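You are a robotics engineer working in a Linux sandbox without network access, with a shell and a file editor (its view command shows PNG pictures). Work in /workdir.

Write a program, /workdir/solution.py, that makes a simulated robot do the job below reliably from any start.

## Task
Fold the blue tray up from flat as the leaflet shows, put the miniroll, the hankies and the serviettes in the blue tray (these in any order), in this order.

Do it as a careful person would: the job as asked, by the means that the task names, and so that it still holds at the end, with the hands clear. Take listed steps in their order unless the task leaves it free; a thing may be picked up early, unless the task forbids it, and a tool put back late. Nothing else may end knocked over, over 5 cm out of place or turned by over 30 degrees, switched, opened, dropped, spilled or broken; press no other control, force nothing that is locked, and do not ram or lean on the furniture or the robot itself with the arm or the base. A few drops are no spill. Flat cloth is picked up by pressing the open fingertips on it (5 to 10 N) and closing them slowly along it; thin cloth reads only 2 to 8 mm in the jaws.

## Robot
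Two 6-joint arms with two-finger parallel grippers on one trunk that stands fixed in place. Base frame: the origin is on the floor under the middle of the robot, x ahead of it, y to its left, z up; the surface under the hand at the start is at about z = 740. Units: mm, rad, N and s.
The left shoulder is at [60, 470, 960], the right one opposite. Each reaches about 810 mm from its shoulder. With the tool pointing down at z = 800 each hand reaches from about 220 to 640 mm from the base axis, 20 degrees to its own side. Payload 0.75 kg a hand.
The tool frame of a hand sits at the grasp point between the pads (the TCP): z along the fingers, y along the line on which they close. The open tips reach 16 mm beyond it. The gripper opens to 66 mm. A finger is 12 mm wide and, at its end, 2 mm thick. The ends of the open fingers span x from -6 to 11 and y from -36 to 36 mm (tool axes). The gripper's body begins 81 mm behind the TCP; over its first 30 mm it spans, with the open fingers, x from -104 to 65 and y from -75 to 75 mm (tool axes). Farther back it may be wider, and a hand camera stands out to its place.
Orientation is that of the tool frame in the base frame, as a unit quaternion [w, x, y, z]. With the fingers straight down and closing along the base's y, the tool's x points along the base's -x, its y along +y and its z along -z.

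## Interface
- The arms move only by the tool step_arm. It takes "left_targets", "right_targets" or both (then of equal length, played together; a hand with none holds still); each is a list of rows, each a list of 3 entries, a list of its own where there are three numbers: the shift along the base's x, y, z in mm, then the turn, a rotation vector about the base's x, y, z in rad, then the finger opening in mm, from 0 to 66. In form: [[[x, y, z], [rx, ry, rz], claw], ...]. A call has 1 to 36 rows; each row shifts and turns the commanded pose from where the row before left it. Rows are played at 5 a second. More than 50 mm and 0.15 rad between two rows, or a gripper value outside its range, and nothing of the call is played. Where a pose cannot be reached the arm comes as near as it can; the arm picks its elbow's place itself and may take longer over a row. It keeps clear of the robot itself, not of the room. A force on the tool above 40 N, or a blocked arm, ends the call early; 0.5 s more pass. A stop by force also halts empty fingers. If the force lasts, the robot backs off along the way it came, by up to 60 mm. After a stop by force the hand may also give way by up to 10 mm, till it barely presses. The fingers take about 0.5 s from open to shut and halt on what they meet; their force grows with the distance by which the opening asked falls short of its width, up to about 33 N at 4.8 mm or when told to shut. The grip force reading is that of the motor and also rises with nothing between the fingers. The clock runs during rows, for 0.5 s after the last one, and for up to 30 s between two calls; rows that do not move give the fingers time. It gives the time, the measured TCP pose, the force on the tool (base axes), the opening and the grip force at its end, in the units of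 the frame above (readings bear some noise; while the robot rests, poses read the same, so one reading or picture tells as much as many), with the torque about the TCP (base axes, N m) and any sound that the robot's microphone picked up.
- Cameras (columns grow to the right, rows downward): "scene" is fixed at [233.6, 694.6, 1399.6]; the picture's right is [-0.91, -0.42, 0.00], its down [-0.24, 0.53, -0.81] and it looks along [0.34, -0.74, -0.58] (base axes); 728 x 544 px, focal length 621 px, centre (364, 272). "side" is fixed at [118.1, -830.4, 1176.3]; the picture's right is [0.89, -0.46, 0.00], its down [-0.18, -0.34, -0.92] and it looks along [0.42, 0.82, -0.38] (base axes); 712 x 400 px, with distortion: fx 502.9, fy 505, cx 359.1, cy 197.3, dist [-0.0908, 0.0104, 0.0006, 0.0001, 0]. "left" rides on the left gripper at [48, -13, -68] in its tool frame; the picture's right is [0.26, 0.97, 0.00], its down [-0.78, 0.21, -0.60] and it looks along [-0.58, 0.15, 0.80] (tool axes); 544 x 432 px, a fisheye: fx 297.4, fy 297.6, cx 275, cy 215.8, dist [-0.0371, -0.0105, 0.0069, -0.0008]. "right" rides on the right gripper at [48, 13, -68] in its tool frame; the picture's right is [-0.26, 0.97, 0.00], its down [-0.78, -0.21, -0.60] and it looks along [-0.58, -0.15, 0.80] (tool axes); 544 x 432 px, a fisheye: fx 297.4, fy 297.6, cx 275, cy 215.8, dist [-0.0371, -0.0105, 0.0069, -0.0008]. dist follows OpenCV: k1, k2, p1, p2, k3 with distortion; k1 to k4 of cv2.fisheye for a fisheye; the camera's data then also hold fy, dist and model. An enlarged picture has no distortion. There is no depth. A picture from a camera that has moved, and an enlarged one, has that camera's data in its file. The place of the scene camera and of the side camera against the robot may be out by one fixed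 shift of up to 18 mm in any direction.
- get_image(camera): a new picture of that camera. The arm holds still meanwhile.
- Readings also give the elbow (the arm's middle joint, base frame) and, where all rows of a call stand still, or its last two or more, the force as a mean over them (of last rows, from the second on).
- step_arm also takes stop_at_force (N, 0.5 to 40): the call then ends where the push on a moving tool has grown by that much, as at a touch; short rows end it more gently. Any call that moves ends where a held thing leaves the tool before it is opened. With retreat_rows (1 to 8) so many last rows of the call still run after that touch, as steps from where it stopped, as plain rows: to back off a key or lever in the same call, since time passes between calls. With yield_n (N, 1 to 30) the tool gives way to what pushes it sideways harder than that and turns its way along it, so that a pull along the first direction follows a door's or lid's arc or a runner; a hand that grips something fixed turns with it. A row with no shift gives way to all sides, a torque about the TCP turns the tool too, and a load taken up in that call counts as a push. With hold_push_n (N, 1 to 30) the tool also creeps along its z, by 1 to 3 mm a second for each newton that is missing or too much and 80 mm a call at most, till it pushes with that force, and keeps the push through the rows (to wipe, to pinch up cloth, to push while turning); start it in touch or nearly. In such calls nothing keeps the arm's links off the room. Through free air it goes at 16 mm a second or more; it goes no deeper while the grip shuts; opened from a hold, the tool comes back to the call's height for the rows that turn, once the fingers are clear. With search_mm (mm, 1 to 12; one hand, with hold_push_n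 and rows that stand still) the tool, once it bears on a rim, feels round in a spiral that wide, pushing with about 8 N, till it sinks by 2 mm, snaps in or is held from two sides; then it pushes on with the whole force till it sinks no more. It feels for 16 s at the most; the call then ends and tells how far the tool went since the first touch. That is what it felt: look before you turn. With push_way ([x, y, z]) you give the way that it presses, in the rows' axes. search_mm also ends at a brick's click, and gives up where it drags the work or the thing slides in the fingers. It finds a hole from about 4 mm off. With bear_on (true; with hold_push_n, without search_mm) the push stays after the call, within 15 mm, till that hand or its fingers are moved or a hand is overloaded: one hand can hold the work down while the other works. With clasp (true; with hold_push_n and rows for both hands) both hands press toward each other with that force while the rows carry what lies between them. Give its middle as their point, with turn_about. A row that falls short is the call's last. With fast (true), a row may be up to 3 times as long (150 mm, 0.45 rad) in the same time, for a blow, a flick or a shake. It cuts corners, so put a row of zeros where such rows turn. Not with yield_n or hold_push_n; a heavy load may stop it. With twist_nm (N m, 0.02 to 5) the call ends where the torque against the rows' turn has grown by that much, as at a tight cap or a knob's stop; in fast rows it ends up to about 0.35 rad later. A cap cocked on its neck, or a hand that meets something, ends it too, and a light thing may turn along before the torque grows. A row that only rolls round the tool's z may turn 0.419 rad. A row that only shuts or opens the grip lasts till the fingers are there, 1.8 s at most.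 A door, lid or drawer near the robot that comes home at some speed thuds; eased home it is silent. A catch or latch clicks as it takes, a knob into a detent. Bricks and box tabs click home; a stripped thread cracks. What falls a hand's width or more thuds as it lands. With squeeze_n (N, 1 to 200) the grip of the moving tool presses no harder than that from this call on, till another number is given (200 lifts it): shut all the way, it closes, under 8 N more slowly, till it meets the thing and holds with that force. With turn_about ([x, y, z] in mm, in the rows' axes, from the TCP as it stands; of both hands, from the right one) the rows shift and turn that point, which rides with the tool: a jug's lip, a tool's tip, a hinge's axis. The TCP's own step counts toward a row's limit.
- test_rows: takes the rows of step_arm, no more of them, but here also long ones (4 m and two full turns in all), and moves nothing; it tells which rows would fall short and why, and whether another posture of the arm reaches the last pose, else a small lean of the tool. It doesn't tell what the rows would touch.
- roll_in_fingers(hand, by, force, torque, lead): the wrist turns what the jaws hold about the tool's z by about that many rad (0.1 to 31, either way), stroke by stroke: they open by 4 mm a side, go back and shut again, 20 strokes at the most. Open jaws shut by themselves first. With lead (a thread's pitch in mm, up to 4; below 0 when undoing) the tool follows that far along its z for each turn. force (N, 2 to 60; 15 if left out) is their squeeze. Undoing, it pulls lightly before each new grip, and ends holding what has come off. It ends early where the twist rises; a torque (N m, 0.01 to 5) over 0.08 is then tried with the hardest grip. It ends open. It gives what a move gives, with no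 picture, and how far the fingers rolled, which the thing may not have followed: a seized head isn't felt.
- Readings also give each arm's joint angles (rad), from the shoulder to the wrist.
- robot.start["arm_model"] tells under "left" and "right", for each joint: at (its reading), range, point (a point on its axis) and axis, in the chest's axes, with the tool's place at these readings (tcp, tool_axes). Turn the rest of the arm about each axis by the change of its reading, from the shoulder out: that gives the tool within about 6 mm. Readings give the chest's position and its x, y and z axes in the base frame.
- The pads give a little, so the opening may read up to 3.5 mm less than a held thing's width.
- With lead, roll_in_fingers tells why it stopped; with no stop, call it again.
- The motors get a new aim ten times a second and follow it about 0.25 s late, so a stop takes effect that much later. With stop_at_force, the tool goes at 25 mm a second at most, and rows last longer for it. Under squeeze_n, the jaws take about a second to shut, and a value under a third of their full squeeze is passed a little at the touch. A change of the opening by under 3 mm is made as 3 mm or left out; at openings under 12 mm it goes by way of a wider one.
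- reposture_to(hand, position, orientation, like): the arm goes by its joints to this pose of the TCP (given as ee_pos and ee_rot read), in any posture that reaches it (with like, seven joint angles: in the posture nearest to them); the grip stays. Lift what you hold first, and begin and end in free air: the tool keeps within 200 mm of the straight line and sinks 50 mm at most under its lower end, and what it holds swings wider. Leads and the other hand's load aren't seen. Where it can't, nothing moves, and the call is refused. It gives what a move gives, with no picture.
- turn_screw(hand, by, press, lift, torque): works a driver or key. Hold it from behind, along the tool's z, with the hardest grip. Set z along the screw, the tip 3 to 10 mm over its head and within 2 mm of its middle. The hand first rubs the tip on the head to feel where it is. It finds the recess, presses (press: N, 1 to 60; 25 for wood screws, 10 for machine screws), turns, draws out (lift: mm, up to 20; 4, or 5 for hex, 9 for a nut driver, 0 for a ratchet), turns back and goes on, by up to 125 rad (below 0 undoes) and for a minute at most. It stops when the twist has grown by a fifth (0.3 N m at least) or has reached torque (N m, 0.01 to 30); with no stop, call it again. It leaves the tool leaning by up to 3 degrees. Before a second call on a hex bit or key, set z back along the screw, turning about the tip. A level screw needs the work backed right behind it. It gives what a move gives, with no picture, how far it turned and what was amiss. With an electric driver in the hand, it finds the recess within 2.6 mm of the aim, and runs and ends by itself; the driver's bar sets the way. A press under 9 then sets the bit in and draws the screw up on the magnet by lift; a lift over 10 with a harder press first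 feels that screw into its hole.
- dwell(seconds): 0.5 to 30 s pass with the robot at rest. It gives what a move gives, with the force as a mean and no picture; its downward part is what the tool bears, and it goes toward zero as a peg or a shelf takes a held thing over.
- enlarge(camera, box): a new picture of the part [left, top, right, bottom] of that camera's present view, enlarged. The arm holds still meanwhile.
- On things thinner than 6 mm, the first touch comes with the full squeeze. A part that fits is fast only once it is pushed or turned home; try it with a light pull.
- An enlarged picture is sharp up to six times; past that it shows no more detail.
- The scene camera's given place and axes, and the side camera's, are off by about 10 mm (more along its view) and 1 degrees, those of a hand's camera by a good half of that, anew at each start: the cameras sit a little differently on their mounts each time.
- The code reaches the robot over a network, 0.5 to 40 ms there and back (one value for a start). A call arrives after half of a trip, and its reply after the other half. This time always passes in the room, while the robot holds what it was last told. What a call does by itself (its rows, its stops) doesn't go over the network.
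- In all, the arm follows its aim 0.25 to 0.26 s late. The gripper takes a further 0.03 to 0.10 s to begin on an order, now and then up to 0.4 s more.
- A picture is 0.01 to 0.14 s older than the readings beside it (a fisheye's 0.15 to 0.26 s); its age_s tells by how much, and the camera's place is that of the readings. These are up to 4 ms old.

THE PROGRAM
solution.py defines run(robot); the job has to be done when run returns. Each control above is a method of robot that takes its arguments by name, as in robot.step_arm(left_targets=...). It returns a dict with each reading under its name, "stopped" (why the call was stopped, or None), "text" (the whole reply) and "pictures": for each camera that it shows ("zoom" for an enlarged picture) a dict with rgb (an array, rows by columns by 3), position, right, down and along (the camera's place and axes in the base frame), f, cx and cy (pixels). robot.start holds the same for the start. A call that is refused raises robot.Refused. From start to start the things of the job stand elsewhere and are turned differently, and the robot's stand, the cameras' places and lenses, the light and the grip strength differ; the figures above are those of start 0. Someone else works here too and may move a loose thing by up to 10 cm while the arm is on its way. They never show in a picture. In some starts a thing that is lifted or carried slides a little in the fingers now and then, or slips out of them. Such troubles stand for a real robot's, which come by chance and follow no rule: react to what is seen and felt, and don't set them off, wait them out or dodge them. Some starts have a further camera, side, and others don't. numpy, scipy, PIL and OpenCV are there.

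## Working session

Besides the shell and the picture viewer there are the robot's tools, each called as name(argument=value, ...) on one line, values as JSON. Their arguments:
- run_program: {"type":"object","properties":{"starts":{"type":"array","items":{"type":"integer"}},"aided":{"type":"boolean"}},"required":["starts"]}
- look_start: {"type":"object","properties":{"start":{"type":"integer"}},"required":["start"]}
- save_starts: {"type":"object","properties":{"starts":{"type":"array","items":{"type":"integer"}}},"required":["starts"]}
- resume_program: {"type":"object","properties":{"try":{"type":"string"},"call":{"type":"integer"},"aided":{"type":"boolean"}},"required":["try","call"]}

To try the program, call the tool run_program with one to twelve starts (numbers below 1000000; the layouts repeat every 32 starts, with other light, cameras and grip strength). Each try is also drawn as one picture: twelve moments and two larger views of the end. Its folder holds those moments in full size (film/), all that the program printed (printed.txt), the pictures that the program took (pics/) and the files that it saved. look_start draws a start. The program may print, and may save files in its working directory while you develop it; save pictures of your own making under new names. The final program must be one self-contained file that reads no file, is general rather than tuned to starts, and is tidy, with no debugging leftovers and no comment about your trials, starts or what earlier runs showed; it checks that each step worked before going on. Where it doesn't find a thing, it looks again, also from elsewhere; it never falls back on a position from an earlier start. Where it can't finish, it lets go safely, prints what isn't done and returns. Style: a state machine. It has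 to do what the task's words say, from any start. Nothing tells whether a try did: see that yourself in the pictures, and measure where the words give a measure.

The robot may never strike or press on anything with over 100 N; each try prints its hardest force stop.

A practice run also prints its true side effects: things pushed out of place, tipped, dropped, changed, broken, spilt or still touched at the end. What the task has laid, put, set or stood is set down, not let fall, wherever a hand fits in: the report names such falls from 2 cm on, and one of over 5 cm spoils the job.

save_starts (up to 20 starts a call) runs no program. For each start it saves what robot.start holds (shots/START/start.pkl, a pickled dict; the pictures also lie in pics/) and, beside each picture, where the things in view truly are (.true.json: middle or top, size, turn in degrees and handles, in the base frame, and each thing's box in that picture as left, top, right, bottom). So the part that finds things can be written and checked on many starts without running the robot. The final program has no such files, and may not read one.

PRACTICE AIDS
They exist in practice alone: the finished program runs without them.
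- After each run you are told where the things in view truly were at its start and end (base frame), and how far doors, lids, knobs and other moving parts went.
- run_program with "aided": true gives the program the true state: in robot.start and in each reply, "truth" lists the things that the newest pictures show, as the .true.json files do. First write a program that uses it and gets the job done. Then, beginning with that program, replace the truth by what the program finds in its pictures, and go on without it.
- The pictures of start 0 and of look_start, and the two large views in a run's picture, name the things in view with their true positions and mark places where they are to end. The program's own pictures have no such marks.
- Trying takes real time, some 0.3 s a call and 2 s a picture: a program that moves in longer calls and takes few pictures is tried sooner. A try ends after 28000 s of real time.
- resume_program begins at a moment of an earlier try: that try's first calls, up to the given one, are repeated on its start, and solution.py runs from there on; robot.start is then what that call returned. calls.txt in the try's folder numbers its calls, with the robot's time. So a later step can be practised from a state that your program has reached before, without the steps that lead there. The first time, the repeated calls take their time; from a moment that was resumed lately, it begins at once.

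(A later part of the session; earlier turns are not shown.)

```bash
cd /workdir; cat src/a_arm.py src/e_hands.py
```

```text
"""Folds a card tray up from its flat blank and packs a roll and two packs into it.

Lengths are in mm and forces in N; angles are in degrees where poses of the job are
named and in radians inside the kinematics. The tray's own axes are X across it (away
from the robot) and Y along it (to the left).
"""
import collections
import itertools

import cv2
import numpy as np
from scipy import ndimage
from scipy.spatial.transform import Rotation

rad, deg = np.radians, np.degrees
X, Y, Z = np.eye(3)
NO_PUSH = np.zeros(3)
TABLE = 740.0
SIDE = {"left": 1, "right": -1}
OTHER = {"left": "right", "right": "left"}
HAND_AT = {1: "left", -1: "right"}


# ---------------------------------------------------------------- geometry

def norm(v):
    return float(np.linalg.norm(v))


def unit(v):
    return np.asarray(v, float) / max(norm(v), 1e-9)


def turn(v):
    """Rotation matrix of a rotation vector."""
    return cv2.Rodrigues(np.asarray(v, float))[0]


def turn_of(R):
    return Rotation.from_matrix(R).as_rotvec()


def level(angle):
    """Level unit vector at an angle from the x axis."""
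    return np.array([np.cos(angle), np.sin(angle), 0.0])


def wrapped(angle, period):
    return (angle + period / 2) % period - period / 2


def posture(back, lean=0.0, tilt=0.0):
    """Hand pointing down with its x axis along the level direction `back`; the fingers
    swing by `lean` degrees toward that axis and by `tilt` degrees along the jaws' line."""
    return np.c_[back, np.cross(-Z, back), -Z] @ turn(-X * rad(tilt)) @ turn(Y * rad(lean))


# ---------------------------------------------------------------- arms

JOINTS = [0, 1, 3, 4, 5, 6]
UPPER_ARM, FOREARM, WRIST_TO_TCP, CRANK = 305.9, 300.0, 199.8, 0.1974
TOOL_AXES = np.array([[0, 0, 1], [0, 1, 0], [-1, 0, 0.0]])
STIFFNESS = np.array([60, 140, 170, 15, 30, 10.0])
FINGERTIP = np.array([0, 0, 16.0])
WRIST_TO_TIP = WRIST_TO_TCP + FINGERTIP[2]
REACH, WRIST_BEND, WRIST_ROLL = 583.0, 0.2, 2.92
SHOULDER = {name: np.array([60, 470 * side, 960.0]) for name, side in SIDE.items()}


def finger_points(jaws, side):
    """Points round one finger, from the middle of the fingertips in tool axes."""
    return np.array([(x * min(6 + 0.3 * up, 27), side * (jaws / 2 + y * (2 + min(0.27 * up, 25))), -up)
                     for up in range(0, 97, 16) for x in (-1, 0, 1) for y in (0, 1)])


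class Arm:
    """One arm: its kinematics, its errors as far as known, and the plan it follows.

    Plans are made for the true hand. `offset` (true minus read joint angles) and a model
    of how the soft joints come to rest off their aim turn them into commands.
    """

    def __init__(self, name, reading):
        self.name = name
        self.mirror = -SIDE[name]
        self.shoulder = SHOULDER[name]
        self.offset = np.zeros(6)
        self.point = FINGERTIP
        self.jaws = min(reading[name + "_grip_width"], 66)
        self.read(reading)
        self.restart()

    def chain(self, q):
        """TCP, tool axes, joint axes and a point on each joint's axis."""
        m = self.mirror
        A = turn(Z * m * q[0])
        elbow = self.shoulder + A @ turn(Y * (q[1] + CRANK)) @ Z * UPPER_ARM
        B = A @ turn(Y * (q[1] + q[2] - np.pi / 2))
        wrist = elbow + B[:, 0] * FOREARM
        C = B @ turn(X * m * q[3])
        D = C @ turn(Y * q[4])
        R = D @ turn(X * m * q[5]) @ TOOL_AXES
        axes = np.array([m * Z, A[:, 1], A[:, 1], m * B[:, 0], C[:, 1], m * D[:, 0]])
        points = np.array([self.shoulder, self.shoulder, elbow, wrist, wrist, wrist])
        return wrist + R[:, 2] * WRIST_TO_TCP, R, axes, points

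    def solve(self, tcp, R, near=None):
        """Joint angles for a pose of the TCP, the wrist's nearest to `near`."""
        w = tcp - R[:, 2] * WRIST_TO_TCP - self.shoulder
        d = min(norm(w), UPPER_ARM + FOREARM - 0.01)
        pan = np.arctan2(w[1], w[0])
        lift = np.arctan2(np.hypot(w[0], w[1]), w[2]) - np.arccos(
            (UPPER_ARM ** 2 + d * d - FOREARM ** 2) / (2 * UPPER_ARM * d))
        bend = np.arccos((d * d - UPPER_ARM ** 2 - FOREARM ** 2) / (2 * UPPER_ARM * FOREARM))
        M = (turn(Z * pan) @ turn(Y * (lift + bend - np.pi / 2))).T @ R @ TOOL_AXES.T
        m = self.mirror
        q = np.array([m * pan, lift - CRANK, bend + CRANK, m * np.arctan2(M[1, 0], -M[2, 0]),
                      np.arccos(np.clip(M[0, 0], -1, 1)), m * np.arctan2(M[0, 1], M[0, 2])])
        if near is None:
            return q
        options = [q, q * [1, 1, 1, 1, -1, 1] + [0, 0, 0, np.pi, 0, np.pi]]
        for option in options:
            option[3:] = near[3:] + wrapped(option[3:] - near[3:], 2 * np.pi)
        return min(options, key=lambda option: abs(option - near).sum())

    def reachable(self, tip, R, reach=REACH):
        """The place nearest to `tip`, at its height, that the fingertips reach with ease."""
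        w = tip - R[:, 2] * WRIST_TO_TIP - self.shoulder
        excess = np.hypot(w[0], w[1]) - np.sqrt(reach ** 2 - w[2] ** 2)
        return tip - unit(w * [1, 1, 0]) * max(excess, 0)

    def read(self, reading):
        w, x, y, z = reading[self.name + "_ee_rot"]
        self.read_pose = (np.array(reading[self.name + "_ee_pos"]),
                          Rotation.from_quat([x, y, z, w]).as_matrix())
        self.read_q = self.solve(*self.read_pose, np.array(reading[self.name + "_joint angles"])[JOINTS])
        self.force = np.array(reading[self.name + "_contact_force"])
        self.torque = np.array(reading[self.name + "_ft_torque"])
        self.width = reading[self.name + "_grip_width"]
        self.grip_force = reading[self.name + "_finger_force"]

    def where(self, point=None):
        """Where a point of the hand (the working point, if none is given) truly is."""
        tcp, R = self.chain(self.read_q + self.offset)[:2]
        return tcp + R @ (self.point if point is None else point)

    def axes(self):
        return self.chain(self.read_q + self.offset)[1]

    def lag(self):
        return self.where() - self.tip

    def stretch(self, tip, R):
        """Distance from the shoulder to the wrist at a pose of the fingertips."""
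        return norm(tip - R[:, 2] * WRIST_TO_TIP - self.shoulder)

    def restart(self, push=NO_PUSH):
        """Plans on from the measured pose, in which the robot holds the arm after a stop."""
        self.q = self.read_q + self.offset
        self.tip, self.R = self.where(), self.axes()
        self.push = push
        self.heading = np.zeros(6)
        self.sent = self.chain(self.read_q - self.give())[:2]

    def work_with(self, point):
        """Makes another point of the hand the one that waypoints place."""
        self.tip = self.tip + self.R @ (point - self.point)
        self.point = np.array(point, float)

    def give(self):
        """How far the joints rest from their aim: by weight, friction and the planned push."""
        tcp, R, axes, points = self.chain(self.q)
        torque = lambda at, force: np.cross(axes, at - points) @ force / 1000
        weight = (torque(points[2], -2.8 * Z) * [1, 1, 0, 0, 0, 0] + torque(points[3], -2.5 * Z)
                  + torque(tcp + R @ [-15, 0, -115], -2.1 * Z))
        play = np.array([1.7, 5.2 * abs(weight[1]), 6.8, 2, 4, 2]) * 1e-3
        return (weight - torque(self.tip, self.push)) / STIFFNESS - play * self.heading

    def plan(self, waypoints, speed, rate):
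        """Cuts waypoints (tip, axes, jaws, push; None keeps a value) into rows.

        High above the table, wide turns go by the joints, which keeps the wrist off its ends.
        """
        now, steps = [self.tip, self.R, self.jaws, self.push], []
        for waypoint in waypoints:
            goal = [old if new is None else new
                    for old, new in itertools.zip_longest(now, waypoint)]
            shift, swing, gain = goal[0] - now[0], turn_of(goal[1] @ now[1].T), goal[3] - now[3]
            count = max(1, norm(shift) / speed, norm(swing) / rate, norm(gain) / 3)
            begin = self.solve(now[0] - now[1] @ self.point, now[1], None if steps else self.q)
            change = self.solve(goal[0] - goal[1] @ self.point, goal[1]) - begin
            by_joints = now[0][2] > TABLE + 110 and norm(change[3:]) > 0.6
            count = int(np.ceil(max(count, by_joints * norm(change[3:]) / rate)))
            for part in np.arange(1, count + 1) / count:
                R = self.chain(begin + change * part)[1] if by_joints else turn(swing * part) @ now[1]
                jaws = goal[2] if min(now[2], goal[2]) < 12 else round(now[2] + (goal[2] - now[2]) * part)
                steps.append((now[0] + shift * part, R, jaws, now[3] + gain * part))
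            now = goal
        return steps

    def row(self, step):
        self.tip, self.R, self.jaws, self.push = step
        q = self.solve(self.tip - self.R @ self.point, self.R, self.q)
        self.heading = np.clip(self.heading + (q - self.q) / 0.002, -1, 1)
        self.q = q
        tcp, R = self.chain(q - self.offset - self.give())[:2]
        shift, swing = tcp - self.sent[0], turn_of(R @ self.sent[1].T)
        shift = unit(shift) * min(norm(shift), 49.5)
        swing = unit(swing) * min(norm(swing), 0.149)
        self.sent = self.sent[0] + shift, turn(swing) @ self.sent[1]
        return [shift.tolist(), swing.tolist(), float(self.jaws)]

    def learn(self):
        """At rest in free air: takes most of the miss into the next commands."""
        tcp, R = self.chain(self.q - self.offset)[:2]
        self.sent = (self.sent[0] + 0.6 * (self.read_pose[0] - tcp),
                     turn(0.6 * turn_of(self.read_pose[1] @ R.T)) @ self.sent[1])


class Jolt(Exception):
    """A move was cut short, by the force limit or by a carried thing slipping out."""


class Body:
    """Both arms, moved together along waypoints."""

    def __init__(self, robot):
        self.robot = robot
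        self.arms = {name: Arm(name, robot.start) for name in SIDE}
        self.clicks = 0
        self.carrying = False

    def take(self, reply):
        for arm in self.arms.values():
            arm.read(reply)
        self.clicks += sum(line.count("click") for line in reply["text"].split("\n") if "heard" in line)

    def go(self, paths, speed=35, rate=0.14, rest=0, free=False, **options):
        """Follows the waypoints of each hand in `paths`, `speed` mm and `rate` rad a row."""
        plans = {name: self.arms[name].plan(path, speed, rate) for name, path in paths.items()}
        length = max(map(len, plans.values())) + rest
        for plan in plans.values():
            plan += plan[-1:] * (length - len(plan))
        done = 0
        while done < length:
            rows = {name + "_targets": [self.arms[name].row(step) for step in plan[done:done + 36]]
                    for name, plan in plans.items()}
            reply = self.robot.step_arm(**rows, **options)
            self.take(reply)
            if reply["stopped"] and (self.carrying or "left the tool" not in reply["text"]):
                for arm in self.arms.values():
                    arm.restart()
                raise Jolt(reply["stopped"])
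            reached = done + 36
            if reply["stopped"] or "out of reach" in reply["text"]:
                free = False
                for name, plan in plans.items():
                    arm = self.arms[name]
                    arm.restart(NO_PUSH if reply["stopped"] else arm.push)
                    gaps = [norm(tip - arm.tip) + 100 * norm(R - arm.R) for tip, R, *_ in plan[done:done + 36]]
                    reached = min(reached, done + 1 + int(np.argmin(gaps)))
            done = reached
        if free:
            for name in plans:
                self.arms[name].learn()

    def dwell(self, seconds):
        self.take(self.robot.dwell(seconds=seconds))


# ---------------------------------------------------------------- hand skills

SAFE = 135.0
LANDING = (12, 7, 4.5, 2, -0.5, -3)


class Hands:
    """What the hands can do, given where the tray is believed to be."""

    def __init__(self, robot, tray):
        self.body = Body(robot)
        self.arms, self.go, self.tray = self.body.arms, self.body.go, tray
        self.pressing = {}

    def based(self, tip, R, jaws, push=NO_PUSH):
        """A waypoint in the tray's axes, in the base frame."""
        return self.tray.at(*tip), self.tray.axes @ R, jaws, self.tray.axes @ push

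    def follow(self, step, legs, **options):
        self.arms[step.hand].work_with(step.point)
        for speed, path in legs:
            self.go({step.hand: [self.based(*waypoint) for waypoint in path]}, speed, 0.145, **options)

    def rise(self, hands):
        """Eases off whatever the hands press on and lifts them straight up."""
        paths = {}
        for hand in hands:
            arm = self.arms[hand]
            arm.work_with(FINGERTIP)
            if arm.tip[2] < TABLE + SAFE - 1:
                here = arm.tip + arm.lag() * [0.7, 0.7, 0] if hand in self.pressing else arm.tip
                paths[hand] = [(here, None, None, NO_PUSH), (here + Z * 14,),
                               (arm.reachable(np.r_[here[:2], TABLE + SAFE], arm.R),)]
            self.pressing.pop(hand, None)
        if paths:
            self.go(paths, rest=1)

    def travel(self, goals):
        """Takes the hands over everything to above their goals (fingertips, axes, jaws)."""
        self.rise(goals)
        self.go({hand: [(self.arms[hand].reachable(np.r_[tip[:2], max(tip[2], TABLE + SAFE)], R), R, jaws)]
                 for hand, (tip, R, jaws, *_) in goals.items()}, 40, rest=2, free=True)

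    def press(self, holds, force):
        """Lands the hands on the card and leaves them pressing."""
        poses = {hand: self.based(*pose) for hand, pose in holds.items()}
        self.go({hand: [(np.r_[tip[:2], self.arms[hand].tip[2] - 10], R), (tip + Z * 26,)]
                 for hand, (tip, R, *_) in poses.items()}, free=True)
        self.go({hand: [(tip + Z * height,) for height in LANDING] + [(tip - Z * 5, None, None, -Z * force)]
                 for hand, (tip, *_) in poses.items()})
        self.pressing |= {hand: pose[0] for hand, pose in holds.items()}

    def descend(self, step):
        """Brings the working hand down to just above the step's first waypoint."""
        arm = self.arms[step.hand]
        arm.work_with(step.point)
        tip, R, jaws, _ = self.based(*step.legs[0][1][0])
        self.go({step.hand: [(np.r_[tip[:2], max(arm.tip[2] - 10, tip[2] + 25)], R, jaws), (tip + Z * 25,)]},
                free=True)
        self.go({step.hand: [(tip + Z * 8,)]}, 9, free=True)

    def drag(self, holds, goal, force):
        """Slides the tray to `goal` under the fingertips and notes where they got it.

        The hand with the longer way presses harder, so that the other one does not pin the card.
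        """
        change = goal - self.tray.state[:3]
        count = int((norm(change[:2]) + 140 * abs(change[2])) / 7) + 1
        stages = [self.tray.moved(goal - change * part / count) for part in range(count)][::-1]
        ways = {hand: stages[-1].at(*tip) - self.tray.at(*tip) for hand, (tip, *_) in holds.items()}
        push = lambda way: (0.6 * unit(way) - Z) * force * (0.45 + 0.55 * norm(way) / max(*map(norm, ways.values()), 1))
        paths = {}
        for hand, (tip, R, _) in holds.items():
            spot = np.r_[tip[:2], self.arms[hand].where()[2] - TABLE - 1]
            paths[hand] = ([(self.tray.at(*spot), None, None, push(ways[hand]))]
                           + [(tray.at(*spot), tray.axes @ R) for tray in stages])
        self.go(paths)
        left, right = (self.arms[hand].where() for hand in SIDE)
        self.tray.state[2] = np.arctan2((right - left)[0], (left - right)[1])
        middle = self.tray.at(*np.mean([tip for tip, *_ in holds.values()], 0))
        self.tray.state[:2] += ((left + right) / 2 - middle)[:2]

    def crease(self, step, gap, squeeze, force):
        """Pinches a flat flap between its edge and its crease and rolls it up to break the crease.

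        The outer fingertip lands beside the edge; the hand rolls until the inner one bears the load.
        """
        arm = self.arms[step.hand]
        inward = -self.tray.axes @ step.outward
        spot = self.tray.at(*step.edge) - gap * inward
        rolled = lambda angle: self.tray.axes @ step.rolled(angle)
        move = lambda *waypoint, **options: self.go({step.hand: [waypoint]}, **options)

        move(spot + Z * 5, speed=3, free=True)
        arm.work_with((step.point + step.pivot) / 2)
        self.go({step.hand: [(arm.tip - Z * 7,), (None, None, None, -Z * force)]}, 2.4)
        angle = -4.5
        for number in range(9):
            torque = arm.torque @ np.cross(Z, inward)
            if number and torque < -0.15:
                break
            angle += np.clip(0.3 + torque, 0.3, 0.8)
            move(None, rolled(angle))

        move(None, None, 45, squeeze_n=squeeze)
        arm.work_with(step.pivot)
        for angle, rate, share in ((angle + 1, 0.01, 1), (20, 0.08, 1), (40, 0.08, 0.65)):
            force -= max(norm(arm.force) - 27, 0) / 2
            if arm.width > 50:
                move(None, rolled(angle), None, 2 * inward - Z * force * share, rate=rate)
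        move(None, None, 66, NO_PUSH, squeeze_n=200)
        self.go({step.hand: [(arm.tip + Z * 20,), (arm.tip + Z * 60, rolled(0))]}, 14)

    def raise_wall(self, step):
        """Holds the wall overfolded for a while, so that it springs back to upright."""
        self.follow(step, step.legs[:-1])
        self.body.dwell(8)
        self.follow(step, step.legs[-1:])

    def fold_ear(self, step):
        """Tells whether the ear was in the jaws all the way."""
        arm = self.arms[step.hand]
        holding = lambda: 0.5 < arm.width < 9
        self.follow(step, step.legs[:2])
        if not holding():
            self.go({step.hand: [(None, None, 44), (None,)]})
            return False
        self.follow(step, step.legs[2:-1])
        self.body.dwell(4)
        held = holding()
        self.follow(step, step.legs[-1:])
        return held

    def close_end(self, step):
        """Pinches the end's two walls together and slides down them, till the tabs click and once more.

        Where the tabs catch on the floor, rocking the hand lifts the inner wall over it.
        """
        arm, sy = self.arms[step.hand], step.part[1]
        astride = lambda height, tilt=0, jaws=0, push=NO_PUSH: self.based(
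            np.array([0, sy * 104, height]), posture(-X, 0, -sy * tilt), jaws, push)
        move = lambda *path, **options: self.go({step.hand: path}, **options)

        self.follow(step, step.legs)
        for height in (12, 24):
            if height > 12:
                move(astride(height, jaws=arm.jaws), speed=4)
            move(astride(height), speed=3, rest=1)
            for _ in range(4):
                if arm.width > 11:
                    move(astride(height, 6), astride(height), rate=0.04)
            for squeeze, depth in ((12, 0), (4, 0), (4, 4), (8, height - 5)):
                if self.body.clicks < 2 or depth > 10:
                    move(astride(height - depth, push=-Z * min(depth, 4)), speed=2, rest=1 + (depth == 0),
                         squeeze_n=squeeze)
            move((None, None, None, NO_PUSH), rest=1, squeeze_n=3)
            move((None, None, max(arm.width + 7, 15)), rest=1, squeeze_n=200)
        move((None, None, 24), (None, None, 36))

    def take(self, hand, tip, R, width):
        """Closes on a thing from above and tells whether something of its width is held."""
        arm = self.arms[hand]
        self.go({hand: [(arm.reachable(tip - R[:, 2] * 45, R, REACH + 10), R)]}, 30, free=True)
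        self.go({hand: [(tip,)]}, 10)
        if arm.lag()[2] > 9:
            return False
        self.go({hand: [(None, None, 0), (None,), (None,)]}, squeeze_n=15)
        self.body.carrying = abs(arm.width - width + 2) < 7
        return self.body.carrying

    def carry(self, hand, path, speed, **options):
        """Moves a held thing; a grip that has closed on nothing counts as a jolt."""
        arm = self.arms[hand]
        width = arm.width
        self.go({hand: path}, speed, 0.1, **options)
        if arm.width < width - 12:
            raise Jolt("the thing slipped out")

    def let_go(self, hand, gap=8):
        arm = self.arms[hand]
        self.body.carrying = False
        self.go({hand: [(None, None, min(max(arm.width + gap, 14), 66), NO_PUSH), (None,)]}, squeeze_n=200)

    def pull(self, hand, tip, R, shift):
        """Slides a thing along the table with the closed fingertips on its top."""
        arm = self.arms[hand]
        self.go({hand: [(arm.reachable(tip + Z * 26, R, REACH + 10), R, 0)]}, 30, free=True)
        self.go({hand: [(tip + Z * height,) for height in LANDING] + [(tip - Z * 6, None, None, -Z * 3)]})
        self.pressing[hand] = tip
        self.go({hand: [(arm.tip + shift,)]}, 8)
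        self.rise([hand])
```

```bash
cd /workdir; cat src/b_see.py src/c_things.py
```

```text
# ---------------------------------------------------------------- pictures

CELL = 8.0
MAP = np.stack(np.meshgrid(np.arange(80, 900, CELL), np.arange(-680, 681, CELL), TABLE, indexing="ij"), -1)[:, :, 0]


def climb(state, spread, score, rounds, loyalty=0):
    """Tries each number of `state` within its spread, ever finer, and keeps the best score."""
    home = state.copy()
    for width in 0.55 ** np.arange(rounds):
        for index in np.flatnonzero(spread):
            values = state[index] + spread[index] * width * np.linspace(-1, 1, 13)
            away = abs(values - home[index]) / spread[index]
            values, scores = values[away <= 1.001], []
            for state[index] in values:
                scores.append(score())
            state[index] = values[np.argmax(scores - loyalty * away[away <= 1.001])]


class Camera:
    """A camera and how far it truly sits from its given place (shift, turn)."""

    def __init__(self, arm=None):
        self.arm = arm
        self.error = np.zeros(6)
        self.doubt = np.repeat([6, rad(0.5)] if arm else [15, rad(1.2)], 3)


class Picture:
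    """A picture sorted into colours, with the geometry to project into it."""

    def __init__(self, data, camera):
        self.data, self.camera, self.arm = data, camera, camera.arm
        u, _, v = np.linalg.svd(np.c_[data["right"], data["down"], data["along"]])
        self.given = np.array(data["position"], float), u @ v
        self.q = self.arm.read_q if self.arm else None
        self.slack = np.zeros(6)
        rgb = cv2.GaussianBlur(data["rgb"].astype(np.float32), (0, 0), 0.7)
        red, green, blue = np.moveaxis(np.log(rgb + 8), -1, 0)
        self.shape = red.shape
        self.bright = rgb.max(-1)
        self.cool, self.green = blue - red, green - (red + blue) / 2
        self.blueness = (rgb[..., 2] - rgb[..., 0]) / (rgb[..., 2] + rgb[..., 0] + 20)
        vivid = np.median(np.r_[self.cool[self.cool > 0.45], np.zeros(500)])
        self.blue = ((self.cool > max(0.26, 0.38 * vivid))
                     & (self.green > -0.08) & (self.green < 0.12 + 0.12 * self.cool))
        self.warm = (self.cool < -0.14) & (self.bright > 25)
        self.place()
        self.clear = self.beside_fingers()
        self.blue &= self.clear
        self.warm &= self.clear
        self.sort_against_table(rgb[..., 1])
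        self.vote = cv2.resize(self.blue.astype(np.float32) - self.warm, None, fx=0.25, fy=0.25,
                               interpolation=cv2.INTER_AREA)

    def beside_fingers(self):
        """Mask without the hand's own fingers, which a colour cast can make pass for card or table."""
        if not self.arm:
            return np.ones(self.shape, bool)
        tip, R = self.arm.where(FINGERTIP), self.arm.axes()
        outlines = [self.project(tip + finger_points(self.arm.width, side)[:-6] @ R.T) for side in (-1, 1)]
        return self.cover([cv2.convexHull(outline.astype(np.float32))[:, 0] for outline in outlines]) == 0

    def sort_against_table(self, light):
        """Masks for wood, wrappers and labels, judged against the table's own colour."""
        pixels = self.project(MAP[20:70, 20:150])
        on_table = self.at(self.warm, pixels, False)
        tint, cast, shade, peak = (
            np.median(self.at(layer, pixels)[on_table]) if on_table.sum() > 30 else usual
            for layer, usual in ((self.cool, -0.6), (self.green, 0.04), (light, 130), (self.bright, 170)))
        cool, green, lit = self.cool - tint, self.green - cast, self.bright > 25
        self.glaring = peak > 230
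        self.warm &= (self.cool < 0.65 * tint) | (self.bright > 0.7 * peak)
        self.paint = {
            "orange": (self.bright > 60) & ((cool < -0.9) | (cool < 0.1) & (green + 0.13 * cool < -0.075)),
            "green": lit & (cool > 0.2) & (green > 0.13 + 0.12 * cool),
            "purple": lit & (self.cool > 0.1) & (green < -0.13)}
        self.wood = (lit & (self.cool < 0.6 * tint) & (abs(green + 0.13 * cool) < 0.055)
                     & ~self.paint["orange"])
        self.floor = lit & (abs(self.cool) < -0.6 * tint) & self.clear
        self.label = (self.cool > 0.55 * tint) & (self.cool < 0.26) & (light > shade)

    def place(self):
        """Works out where the camera truly was, from the errors as now known."""
        position, axes = self.given
        self.mount = np.eye(3)
        if self.arm:
            read_tcp, read_R = self.arm.chain(self.q)[:2]
            tcp, self.mount, *self.joints = self.arm.chain(self.q + self.arm.offset + self.slack)
            swing = self.mount @ read_R.T
            position, axes = tcp + swing @ (position - read_tcp), swing @ axes
        self.position = position + self.mount @ self.camera.error[:3]
        self.axes = turn(self.mount @ self.camera.error[3:]) @ axes

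    def project(self, points):
        data = self.data
        x, y, z = np.moveaxis((points - self.position) @ self.axes, -1, 0)
        if data.get("model") == "fisheye":
            r = np.maximum(np.hypot(x, y), 1e-9)
            angle = np.minimum(np.arctan2(r, z), 1.5)
            scale = angle * np.polyval([*data["dist"][::-1], 1], angle ** 2) / r
        else:
            scale = 1 / np.maximum(z, 1)
        return np.stack([data["cx"] + data["f"] * x * scale,
                         data["cy"] + data.get("fy", data["f"]) * y * scale], -1)

    def mm_per_pixel(self, point):
        return norm(point - self.position) / self.data["f"]

    def at(self, layer, pixels, outside=0):
        """A layer's nearest values at some pixels."""
        u, v = np.moveaxis(np.rint(pixels).astype(int), -1, 0)
        inside = (u >= 0) & (v >= 0) & (u < self.shape[1]) & (v < self.shape[0])
        return np.where(inside, layer[v * inside, u * inside], outside)

    def cover(self, polygons, scale=1.0):
        """Mask of what the polygons (in pixels) cover."""
        mask = np.zeros(self.shape if scale == 1 else self.vote.shape, np.uint8)
        for polygon in polygons:
            corners = np.clip((polygon + 0.5) * scale - 0.5, -9000, 9000) * 16
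            cv2.fillPoly(mask, [corners.astype(np.int32)], 1, shift=4)
        return mask

    def blue_edges(self, pixels, normals, reach):
        """Along each normal: how far off blue ends on something warm, and whether it does."""
        steps = np.arange(-reach - 3, reach + 3.1, 0.5)
        u, v = np.moveaxis(pixels[:, None] + normals[:, None] * steps[:, None], -1, 0)
        line = ndimage.map_coordinates(self.blueness, [v, u], order=1, cval=0)
        blue, warm = (self.at(layer, np.stack([u, v], -1), False) for layer in (self.blue, self.warm))
        steps, fall = steps[6:-6], np.maximum(line[:, 4:-8] - line[:, 8:-4], 0)
        score = fall * (blue[:, :-12] & warm[:, 12:]) * (1 - 0.4 * abs(steps) / reach)
        weight = (fall * (abs(steps - steps[score.argmax(1), None]) <= 1.5)) ** 2
        return weight @ steps / np.maximum(weight.sum(1), 1e-9), score.max(1) > 0.05


# ---------------------------------------------------------------- the tray

CARD = 2.8
WALL_HINGE, WALL_EDGE, EAR_HINGE = 66.5, 130.5, 105.0
END_HINGE, TOP_HINGE, INNER_HINGE, INNER_EDGE = 108.4, 171.4, 178.1, 240.6


def blank_panels():
    """name: (parent, a point on the hinge, the way away from it, corners), parents first."""
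    strip = lambda a, y0, b, y1: np.array([(-a, y0), (a, y0), (b, y1), (-b, y1)])
    panels = {"base": (None, None, None, strip(WALL_HINGE, -END_HINGE, WALL_HINGE, END_HINGE))}
    for sx in (-1, 1):
        corners = strip(104.5, sx * WALL_HINGE, 104.5, sx * WALL_EDGE)[:, ::-1]
        panels["wall", sx] = "base", sx * WALL_HINGE * X, sx * X, corners
        for sy in (-1, 1):
            corners = np.array([(68.5, 104.5), (128.3, 104.5), (126.4, 143), (112.7, 167.8), (71, 167.8)])
            panels["ear", sx, sy] = ("wall", sx), sy * EAR_HINGE * Y, sy * Y, corners * (sx, sy)
    for sy in (-1, 1):
        parent = "base"
        for name, a, y0, b, y1 in (("outer", 67, END_HINGE, 67, TOP_HINGE),
                                   ("top", 66, TOP_HINGE, 65, INNER_HINGE),
                                   ("inner", 63.7, INNER_HINGE, 62.2, INNER_EDGE)):
            panels[name, sy] = parent, sy * y0 * Y, sy * Y, strip(a, sy * y0, b, sy * y1)
            parent = name, sy
    return panels


def panel_rims(spacing=11):
    """Points round all panels: place, way along the rim, panel number, whether at a corner."""
    rows = []
    for number, (*_, corners) in enumerate(PANELS.values()):
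        for a, b in zip(corners, np.roll(corners, -1, 0)):
            count = int(np.ceil(norm(b - a) / spacing))
            rows += [(np.r_[a + (b - a) * i / count, 0], np.r_[unit(b - a), 0], number, i == 0)
                     for i in range(count)]
    return [np.array(column) for column in zip(*rows)]


PANELS = blank_panels()
HINGES = list(PANELS)[1:]
RIM, RIM_WAY, RIM_PANEL, RIM_CORNER = panel_rims()
PANEL_STARTS = np.flatnonzero(np.diff(RIM_PANEL)) + 1


def hangs_on(panel, hinge):
    return panel is not None and (panel == hinge or hangs_on(PANELS[panel][0], hinge))


CARRIED = np.array([[hangs_on(panel, hinge) for hinge in HINGES] for panel in PANELS])


class Tray:
    """The tray as x, y, yaw and the angles of its twelve creases."""

    def __init__(self, x=0.0, y=0.0, yaw=0.0):
        self.state = np.r_[x, y, yaw, np.zeros(len(HINGES))]

    def __getitem__(self, hinge):
        return float(deg(self.state[3 + HINGES.index(hinge)]))

    def __setitem__(self, hinge, degrees):
        self.state[3 + HINGES.index(hinge)] = rad(degrees)

    def moved(self, pose):
        other = Tray()
        other.state = np.r_[pose, self.state[3:]]
        return other

    @property
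    def axes(self):
        return turn(Z * self.state[2])

    def at(self, x, y, z):
        """A place in the tray's axes, z above the table, in the base frame."""
        return np.r_[self.state[:2], TABLE] + self.axes @ [x, y, z]

    def local(self, point):
        return (point - self.at(0, 0, 0)) @ self.axes

    def frames(self):
        """Turn and shift of each panel, and an axis and a point for each crease."""
        frames, creases = {"base": (self.axes, self.at(0, 0, CARD / 2))}, []
        for hinge, angle in zip(HINGES, self.state[3:]):
            parent, point, away, _ = PANELS[hinge]
            R, t = frames[parent]
            axis = np.array([away[1], -away[0], 0])
            folded = R @ turn(axis * angle)
            frames[hinge] = folded, t + (R - folded) @ point
            creases.append((R @ axis, t + R @ point))
        return [np.array(column) for column in (*zip(*frames.values()), *zip(*creases))]

    def rim(self, eye):
        """The rim points on the faces that look toward `eye`, and the rim's ways."""
        R, t = self.frames()[:2]
        facing = np.sign(np.sum((eye - t) * R[:, :, 2], 1))[:, None]
        t = t + facing * R[:, :, 2] * CARD / 2
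        R = R[RIM_PANEL]
        return np.einsum("nij,nj->ni", R, RIM) + t[RIM_PANEL], np.einsum("nij,nj->ni", R, RIM_WAY)

    def overlap(self, pictures):
        """Blue less table-coloured area (mm2) that the tray would cover in the pictures."""
        total = 0.0
        for picture in pictures:
            pixels = picture.project(self.rim(picture.position)[0])
            mask = picture.cover(np.split(pixels, PANEL_STARTS), 0.25)
            total += cv2.sumElems(mask * picture.vote)[0] * (4 * picture.mm_per_pixel(self.at(0, 0, 0))) ** 2
        return total

    def silhouette(self, picture):
        """Rim points on the outline in a picture: numbers, pixels and outward normals.

        Panels seen edge-on show their brown rim instead of a blue face, and are left out.
        """
        points, ways = self.rim(picture.position)
        pixels = picture.project(points)
        polygons = np.split(pixels, PANEL_STARTS)
        mask = picture.cover(polygons)
        edge_on = [abs(unit(rim.mean(0) - picture.position) @ R[:, 2]) < 0.14
                   for rim, R in zip(np.split(points, PANEL_STARTS), self.frames()[0])]
        normals = (picture.project(points + ways) - pixels)[:, ::-1] * [1, -1]
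        normals /= np.maximum(np.linalg.norm(normals, axis=1), 1e-9)[:, None]
        covered = lambda away: picture.at(mask, pixels + normals * away, 2)
        normals *= np.where(covered(2.5) == 1, -1, 1)[:, None]
        gap = 6 / picture.mm_per_pixel(self.at(0, 0, 0)) + 3
        unclear = cv2.dilate(picture.cover(itertools.compress(polygons, edge_on)), np.ones((2 * int(gap),) * 2))
        chosen = np.flatnonzero((covered(-2.5) == 1) & (covered(2.5) == 0) & (covered(gap) == 0)
                                & (picture.at(unclear, pixels) == 0) & ~RIM_CORNER)
        return chosen, pixels[chosen], normals[chosen]

    def match(self, picture, reach):
        """Outline points paired with the edges seen within `reach` mm of them."""
        chosen, pixels, normals = self.silhouette(picture)
        if len(chosen) == 0:
            return chosen, pixels, normals
        reach = np.clip(np.round(reach / picture.mm_per_pixel(self.at(0, 0, 0))), 3, 45)
        off, found = picture.blue_edges(pixels, normals, reach)
        return chosen[found], (pixels + normals * off[:, None])[found], normals[found]

    def agreement(self, pictures):
        """How many outline points the pictures bear out, and how many they speak against."""
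        good = bad = 0
        for picture in pictures:
            _, pixels, normals = self.silhouette(picture)
            margin = normals * (4 / picture.mm_per_pixel(self.at(0, 0, 0)) + 1)
            look = lambda layer, side: picture.at(layer, pixels + side * margin, False)
            good += np.sum(look(picture.blue, -1) & look(picture.warm, 1))
            bad += np.sum(look(picture.warm, -1) | look(picture.blue, 1))
        return good, bad


# ---------------------------------------------------------------- fitting

JOINT_DOUBT = rad([2, 1, 1, 5, 1.5, 5])
JOINT_SLACK = rad([0.3, 0.15, 0.15, 0.5, 0.4, 0.5])


def levers(points, pulls, axes, pivots):
    """Effect of small turns about some axes on residuals that grow along `pulls`."""
    return np.einsum("nkj,kj->nk", np.cross(points[:, None] - pivots, pulls[:, None]), axes)


class Fit:
    """Least squares on the tray's outline in some pictures.

    The tray's state and a little slack in the joints of each picture are always free;
    with `calibrating`, so are the errors of the arms and cameras.
    """

    def __init__(self, tray, expected, doubt, pictures, calibrating=False):
        self.tray, self.pictures = tray, pictures
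        self.blocks = [(tray.state, expected, doubt)]
        self.blocks += [(picture.slack, 0, JOINT_SLACK) for picture in pictures if picture.arm]
        self.arms = []
        if calibrating:
            cameras = list(dict.fromkeys(picture.camera for picture in pictures))
            self.arms = [camera.arm for camera in cameras if camera.arm]
            self.blocks += [(camera.error, 0, camera.doubt) for camera in cameras]
            self.blocks += [(arm.offset, 0, JOINT_DOUBT) for arm in self.arms]
        self.doubt = np.concatenate([doubt for _, _, doubt in self.blocks])

    def rows(self, *parts):
        """Jacobian rows from (block, columns) pairs; blocks that are not free drop out."""
        given = {id(block): columns for block, columns in parts}
        count = len(parts[0][1])
        return np.hstack([given.get(id(block), np.zeros((count, len(block)))) for block, _, _ in self.blocks])

    def edge_terms(self, picture, chosen, edges, normals, tolerance):
        tray, scale = self.tray, picture.mm_per_pixel(self.tray.at(0, 0, 0))
        points = tray.rim(picture.position)[0][chosen]
        miss = lambda shift: np.sum((picture.project(points + shift) - edges) * normals, 1)
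        error = miss(0)
        pulls = np.stack([miss(axis) - error for axis in np.eye(3)], 1)
        creases = levers(points, pulls, *tray.frames()[2:]) * CARRIED[RIM_PANEL[chosen]]
        parts = [(tray.state, np.c_[pulls[:, :2], levers(points, pulls, Z[None], tray.at(0, 0, 0)), creases]),
                 (picture.camera.error,
                  -np.c_[pulls @ picture.mount, levers(points, pulls, picture.mount.T, picture.position)])]
        if picture.arm:
            joints = -levers(points, pulls, *picture.joints)
            parts += [(picture.slack, joints), (picture.arm.offset, joints)]
        weight = 1 / np.hypot(0.6, 0.6 / scale) / np.hypot(1, error * scale / tolerance)
        return self.rows(*parts) * weight[:, None], error * weight

    def arm_terms(self):
        """The fingertips are never far from where they are read."""
        doubt = np.array([5, 5, 3.0])
        for arm in self.arms:
            read = np.array([400, SIDE[arm.name] * 120, TABLE])
            tcp, R, axes, pivots = arm.chain(arm.solve(read + FINGERTIP, posture(-X)) + arm.offset)
            tip = tcp + R @ FINGERTIP
            yield self.rows((arm.offset, np.cross(axes, tip - pivots).T)) / doubt[:, None], (tip - read) / doubt

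    def run(self, reaches):
        """Pairs the outline with edges within ever shorter reaches (mm) and solves."""
        for reach in reaches:
            matches = [self.tray.match(picture, reach) for picture in self.pictures]
            for tolerance in (reach / 2, reach / 4):
                terms = [self.edge_terms(picture, *match, max(tolerance, 1))
                         for picture, match in zip(self.pictures, matches)]
                J, error = map(np.concatenate, zip(*terms, *self.arm_terms()))
                J = J * self.doubt
                prior = np.concatenate([(block - mean) / doubt for block, mean, doubt in self.blocks])
                step = -np.linalg.solve(J.T @ J + np.eye(len(prior)), J.T @ error + prior) * self.doubt
                for block, _, _ in self.blocks:
                    block += step[:len(block)]
                    step = step[len(block):]
                for picture in self.pictures:
                    picture.place()


def footprint(polygons, half):
    """Raster of polygons seen from above, `half` cells to each side of the origin."""
    mask = np.zeros(2 * np.broadcast_to(half, 2) + 1, np.uint8)
    for polygon in polygons:
        corners = (polygon[:, :2] / CELL + half)[:, ::-1]
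        cv2.fillPoly(mask, [np.rint(corners * 16).astype(np.int32)], 1, shift=4)
    return mask


def find_tray(tray, pictures):
    """Puts the tray where its plan view best covers blue and is ringed by the table."""
    votes = np.zeros(MAP.shape[:2], np.float32)
    for picture in pictures:
        votes += picture.at(picture.blue * 1.0 - picture.warm, picture.project(MAP))
    best = -np.inf
    for yaw in rad(np.arange(-90, 90, 5)):
        inside = footprint(np.split(tray.moved([0, 0, yaw]).rim(Z * 1e4)[0], PANEL_STARTS), 38)
        template = 2.0 * inside - cv2.dilate(inside, np.ones((9, 9), np.uint8))
        score = cv2.filter2D(votes, -1, template, borderType=cv2.BORDER_CONSTANT)
        if score.max() > best:
            best, pose = score.max(), [*MAP.reshape(-1, 3)[score.argmax(), :2], yaw]
    tray.state[:3] = pose


# ---------------------------------------------------------------- things and table

class Thing:
    """A pack or the roll: x, y, yaw of its length, and its size as it now rests."""

    def __init__(self, name, colour, size, is_round=False):
        self.name, self.colour, self.is_round = name, colour, is_round
        a, b, c = size
        self.rests = [(a, b, c), (c, b, a)] if is_round else [(a, b, c), (a, c, b), (b, c, a)]
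        self.size = size
        self.state = np.zeros(3)
        self.lift = 0.0
        self.known = False

    @property
    def upright(self):
        return self.size[2] > self.size[0]

    def at(self, along=0.0, height=0.0):
        return np.r_[self.state[:2], TABLE + height] + level(self.state[2]) * along

    def hull(self):
        if self.is_round:
            angles = np.arange(12) * np.pi / 6
            points = np.array([(np.cos(a), np.sin(a), end) for a in angles for end in (-1, 1)])
            points = points if self.upright else points[:, ::-1]
        else:
            points = np.array(list(itertools.product((-1, 1), repeat=3)))
        return self.at(0, self.lift + self.size[2] / 2) + (points * self.size / 2) @ turn(Z * self.state[2]).T

    def discs(self):
        """Circles that cover it in plan, each as x, y, radius and height."""
        length, width, height = self.size
        offsets = np.linspace(-1, 1, 3) * (length - width) / 2
        return [(*self.at(along)[:2], width * (0.5 if self.is_round else 0.65), height) for along in offsets]

    def covered(self, picture, layers, grow=0):
        """How much (mm2) of each layer lies under its outline, grown by `grow` mm."""
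        scale = picture.mm_per_pixel(self.at())
        points = self.hull()
        points += np.sign(points - points.mean(0)) * grow
        outline = cv2.convexHull(picture.project(points).astype(np.float32))[:, 0]
        low = np.clip(outline.min(0), 0, picture.shape[::-1]).astype(int)
        high = np.clip(outline.max(0) + 2, 0, picture.shape[::-1]).astype(int)
        if (high <= low).any() or (self.at() - picture.position) @ picture.axes[:, 2] < 40:
            return np.zeros(len(layers))
        mask = np.zeros((high - low)[::-1], np.uint8)
        cv2.fillConvexPoly(mask, np.rint((outline - low) * 16).astype(np.int32), 1, shift=4)
        window = np.s_[low[1]:high[1], low[0]:high[0]]
        return np.array([np.count_nonzero(mask & layer[window]) for layer in layers]) * scale ** 2

    def overlap(self, pictures):
        return sum(self.covered(picture, (picture.paint[self.colour], picture.label, picture.wood, picture.blue))
                   @ (1, 0.5, -1, -0.4) for picture in pictures)

    def shown_in(self, picture):
        """Whether it fills its outline as it should, with the table or the tray round it."""
        layers = (picture.paint[self.colour], picture.label, picture.wood, picture.blue,
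                  np.ones(picture.shape, bool))
        paint, label, wood, _, whole = inner = self.covered(picture, layers)
        stray, _, *ground, ring = self.covered(picture, layers, 10) - inner
        return (paint > 400 and paint + label > max(0.4 * whole, 1800) and wood < 0.3 * whole
                and stray < 0.15 * ring and sum(ground) > 0.45 * ring)

    def gone_from(self, pictures):
        """Whether bare table shows where it was."""
        wood, whole = sum(self.covered(picture, (picture.wood, np.ones(picture.shape, bool))) for picture in pictures)
        return wood > max(0.33 * whole, 1500)

    def fit(self, pictures):
        """Tries each way of resting, first widely and then about the best place; the present way is favoured."""
        usual = self.size
        for spread, yaws in ((50, (0, 60, 120)), (25, (0, 90))):
            home, found = self.state.copy(), []
            for self.size, yaw in itertools.product(self.rests, rad(yaws)):
                self.state = home + [0, 0, yaw]
                climb(self.state, np.array([spread, spread, rad(40)]), lambda: self.overlap(pictures), 3)
                score = self.overlap(pictures)
                found.append((score + 0.2 * abs(score) * (self.size == usual), self.size, self.state))
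            _, self.size, self.state = max(found, key=lambda entry: entry[0])
        climb(self.state, np.array([12, 12, rad(15)]), lambda: self.overlap(pictures), 4)

    def find_in_hand(self, picture, underside, way):
        """How far it sits off its place in the jaws: along the level `way`, and upward."""
        def score():
            self.state = np.r_[(underside + way * miss[0])[:2], np.arctan2(way[1], way[0])]
            self.lift = underside[2] - TABLE + miss[1]
            return self.overlap([picture]) / picture.mm_per_pixel(self.at()) ** 2

        miss = np.zeros(2)
        climb(miss, np.array([36, 15]), score, 5, loyalty=300)
        self.lift = 0.0
        return miss

    def find(self, pictures, table):
        """Looks for it all over the table; where no picture shows it well, nothing changes."""
        size = self.size
        found = [(-np.inf, self.state, size)]
        votes = sum(picture.at(picture.paint[self.colour], picture.project(MAP + Z * 25), False)
                    for picture in pictures)
        votes = ndimage.gaussian_filter(1.0 * votes * table.within, 3.5)
        while votes.max() > 0.03:
            self.state, self.size = np.r_[MAP.reshape(-1, 3)[votes.argmax(), :2], 0], size
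            votes[np.linalg.norm(MAP - self.at(), axis=-1) < 110] = 0
            near = [picture for picture in pictures
                    if 300 < self.covered(picture, [picture.paint[self.colour]], 40)[0] < 9000]
            if near:
                self.fit(near)
            if any(self.shown_in(picture) for picture in near):
                found.append((self.overlap(near), self.state, self.size))
        score, self.state, self.size = max(found, key=lambda entry: entry[0])
        return score > 0


class Table:
    """Where the pictures show the table's top: its front edge, and what stands on it."""

    def __init__(self, pictures, tray):
        middle = np.array(MAP.shape[:2]) // 2
        plan = np.split(tray.rim(Z * 1e4)[0] - MAP[tuple(middle)], PANEL_STARTS)
        self.seen = footprint(plan, middle)[:len(MAP), :MAP.shape[1]] > 0
        solid = lambda mask: ndimage.binary_opening(ndimage.binary_closing(mask), iterations=4)
        fronts = np.zeros(len(MAP))
        for picture in [picture for picture in pictures if not picture.glaring] or pictures:
            pixels = picture.project(MAP)
            wood, floor = (picture.at(layer, pixels, False) for layer in (picture.wood, picture.floor))
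            self.seen |= wood
            begins = floor[:-5] & floor[1:-4] & wood[3:-2] & wood[4:-1] & wood[5:]
            # A camera before the edge takes the table's front face for its top.
            fronts[2:-3] += begins.sum(1) * np.where(MAP[2:-3, 0, 0] < picture.position[0], 1, 0.3)
        self.seen = solid(self.seen)
        self.edge = MAP[ndimage.gaussian_filter1d(fronts, 1)[:44].argmax(), 0, 0]
        self.within = (MAP[..., 0] > self.edge) & ndimage.binary_fill_holes(
            ndimage.binary_dilation(self.seen, iterations=5))

    def clutter(self, things):
        """Circles (x, y, radius, height) round the rim of whatever else stands on the table."""
        for thing in things:
            if thing.known:
                self.seen |= np.linalg.norm(MAP - thing.at(), axis=-1) < 90
        blocked = ndimage.binary_opening(~self.seen & (MAP[..., 0] > self.edge + 40), iterations=3)
        rim = blocked & ~ndimage.binary_erosion(blocked, border_value=1)
        return [(x, y, 5, 200) for x, y in np.unique(np.round(MAP[rim][:, :2] / 20), axis=0) * 20]

    def free_spot(self, thing, others, trays, shoulder):
        """A bare spot within easy reach, far from the tray's places and near the thing."""
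        away = lambda point: np.linalg.norm((MAP - point)[..., :2], axis=-1)
        room = np.min([ndimage.distance_transform_edt(self.seen) * CELL - 70, MAP[..., 0] - self.edge - 75,
                       540 - away(shoulder), away(shoulder) - 280, *(away(other.at()) - 135 for other in others)], 0)
        apart = np.min([away(tray.at(0, y, 0)) for tray in trays for y in (-200, 0, 200)], 0)
        score = 10 * np.minimum(room, 0) + np.minimum(apart, 240) - 0.2 * away(thing.at())
        return MAP.reshape(-1, 3)[score.argmax()]
```

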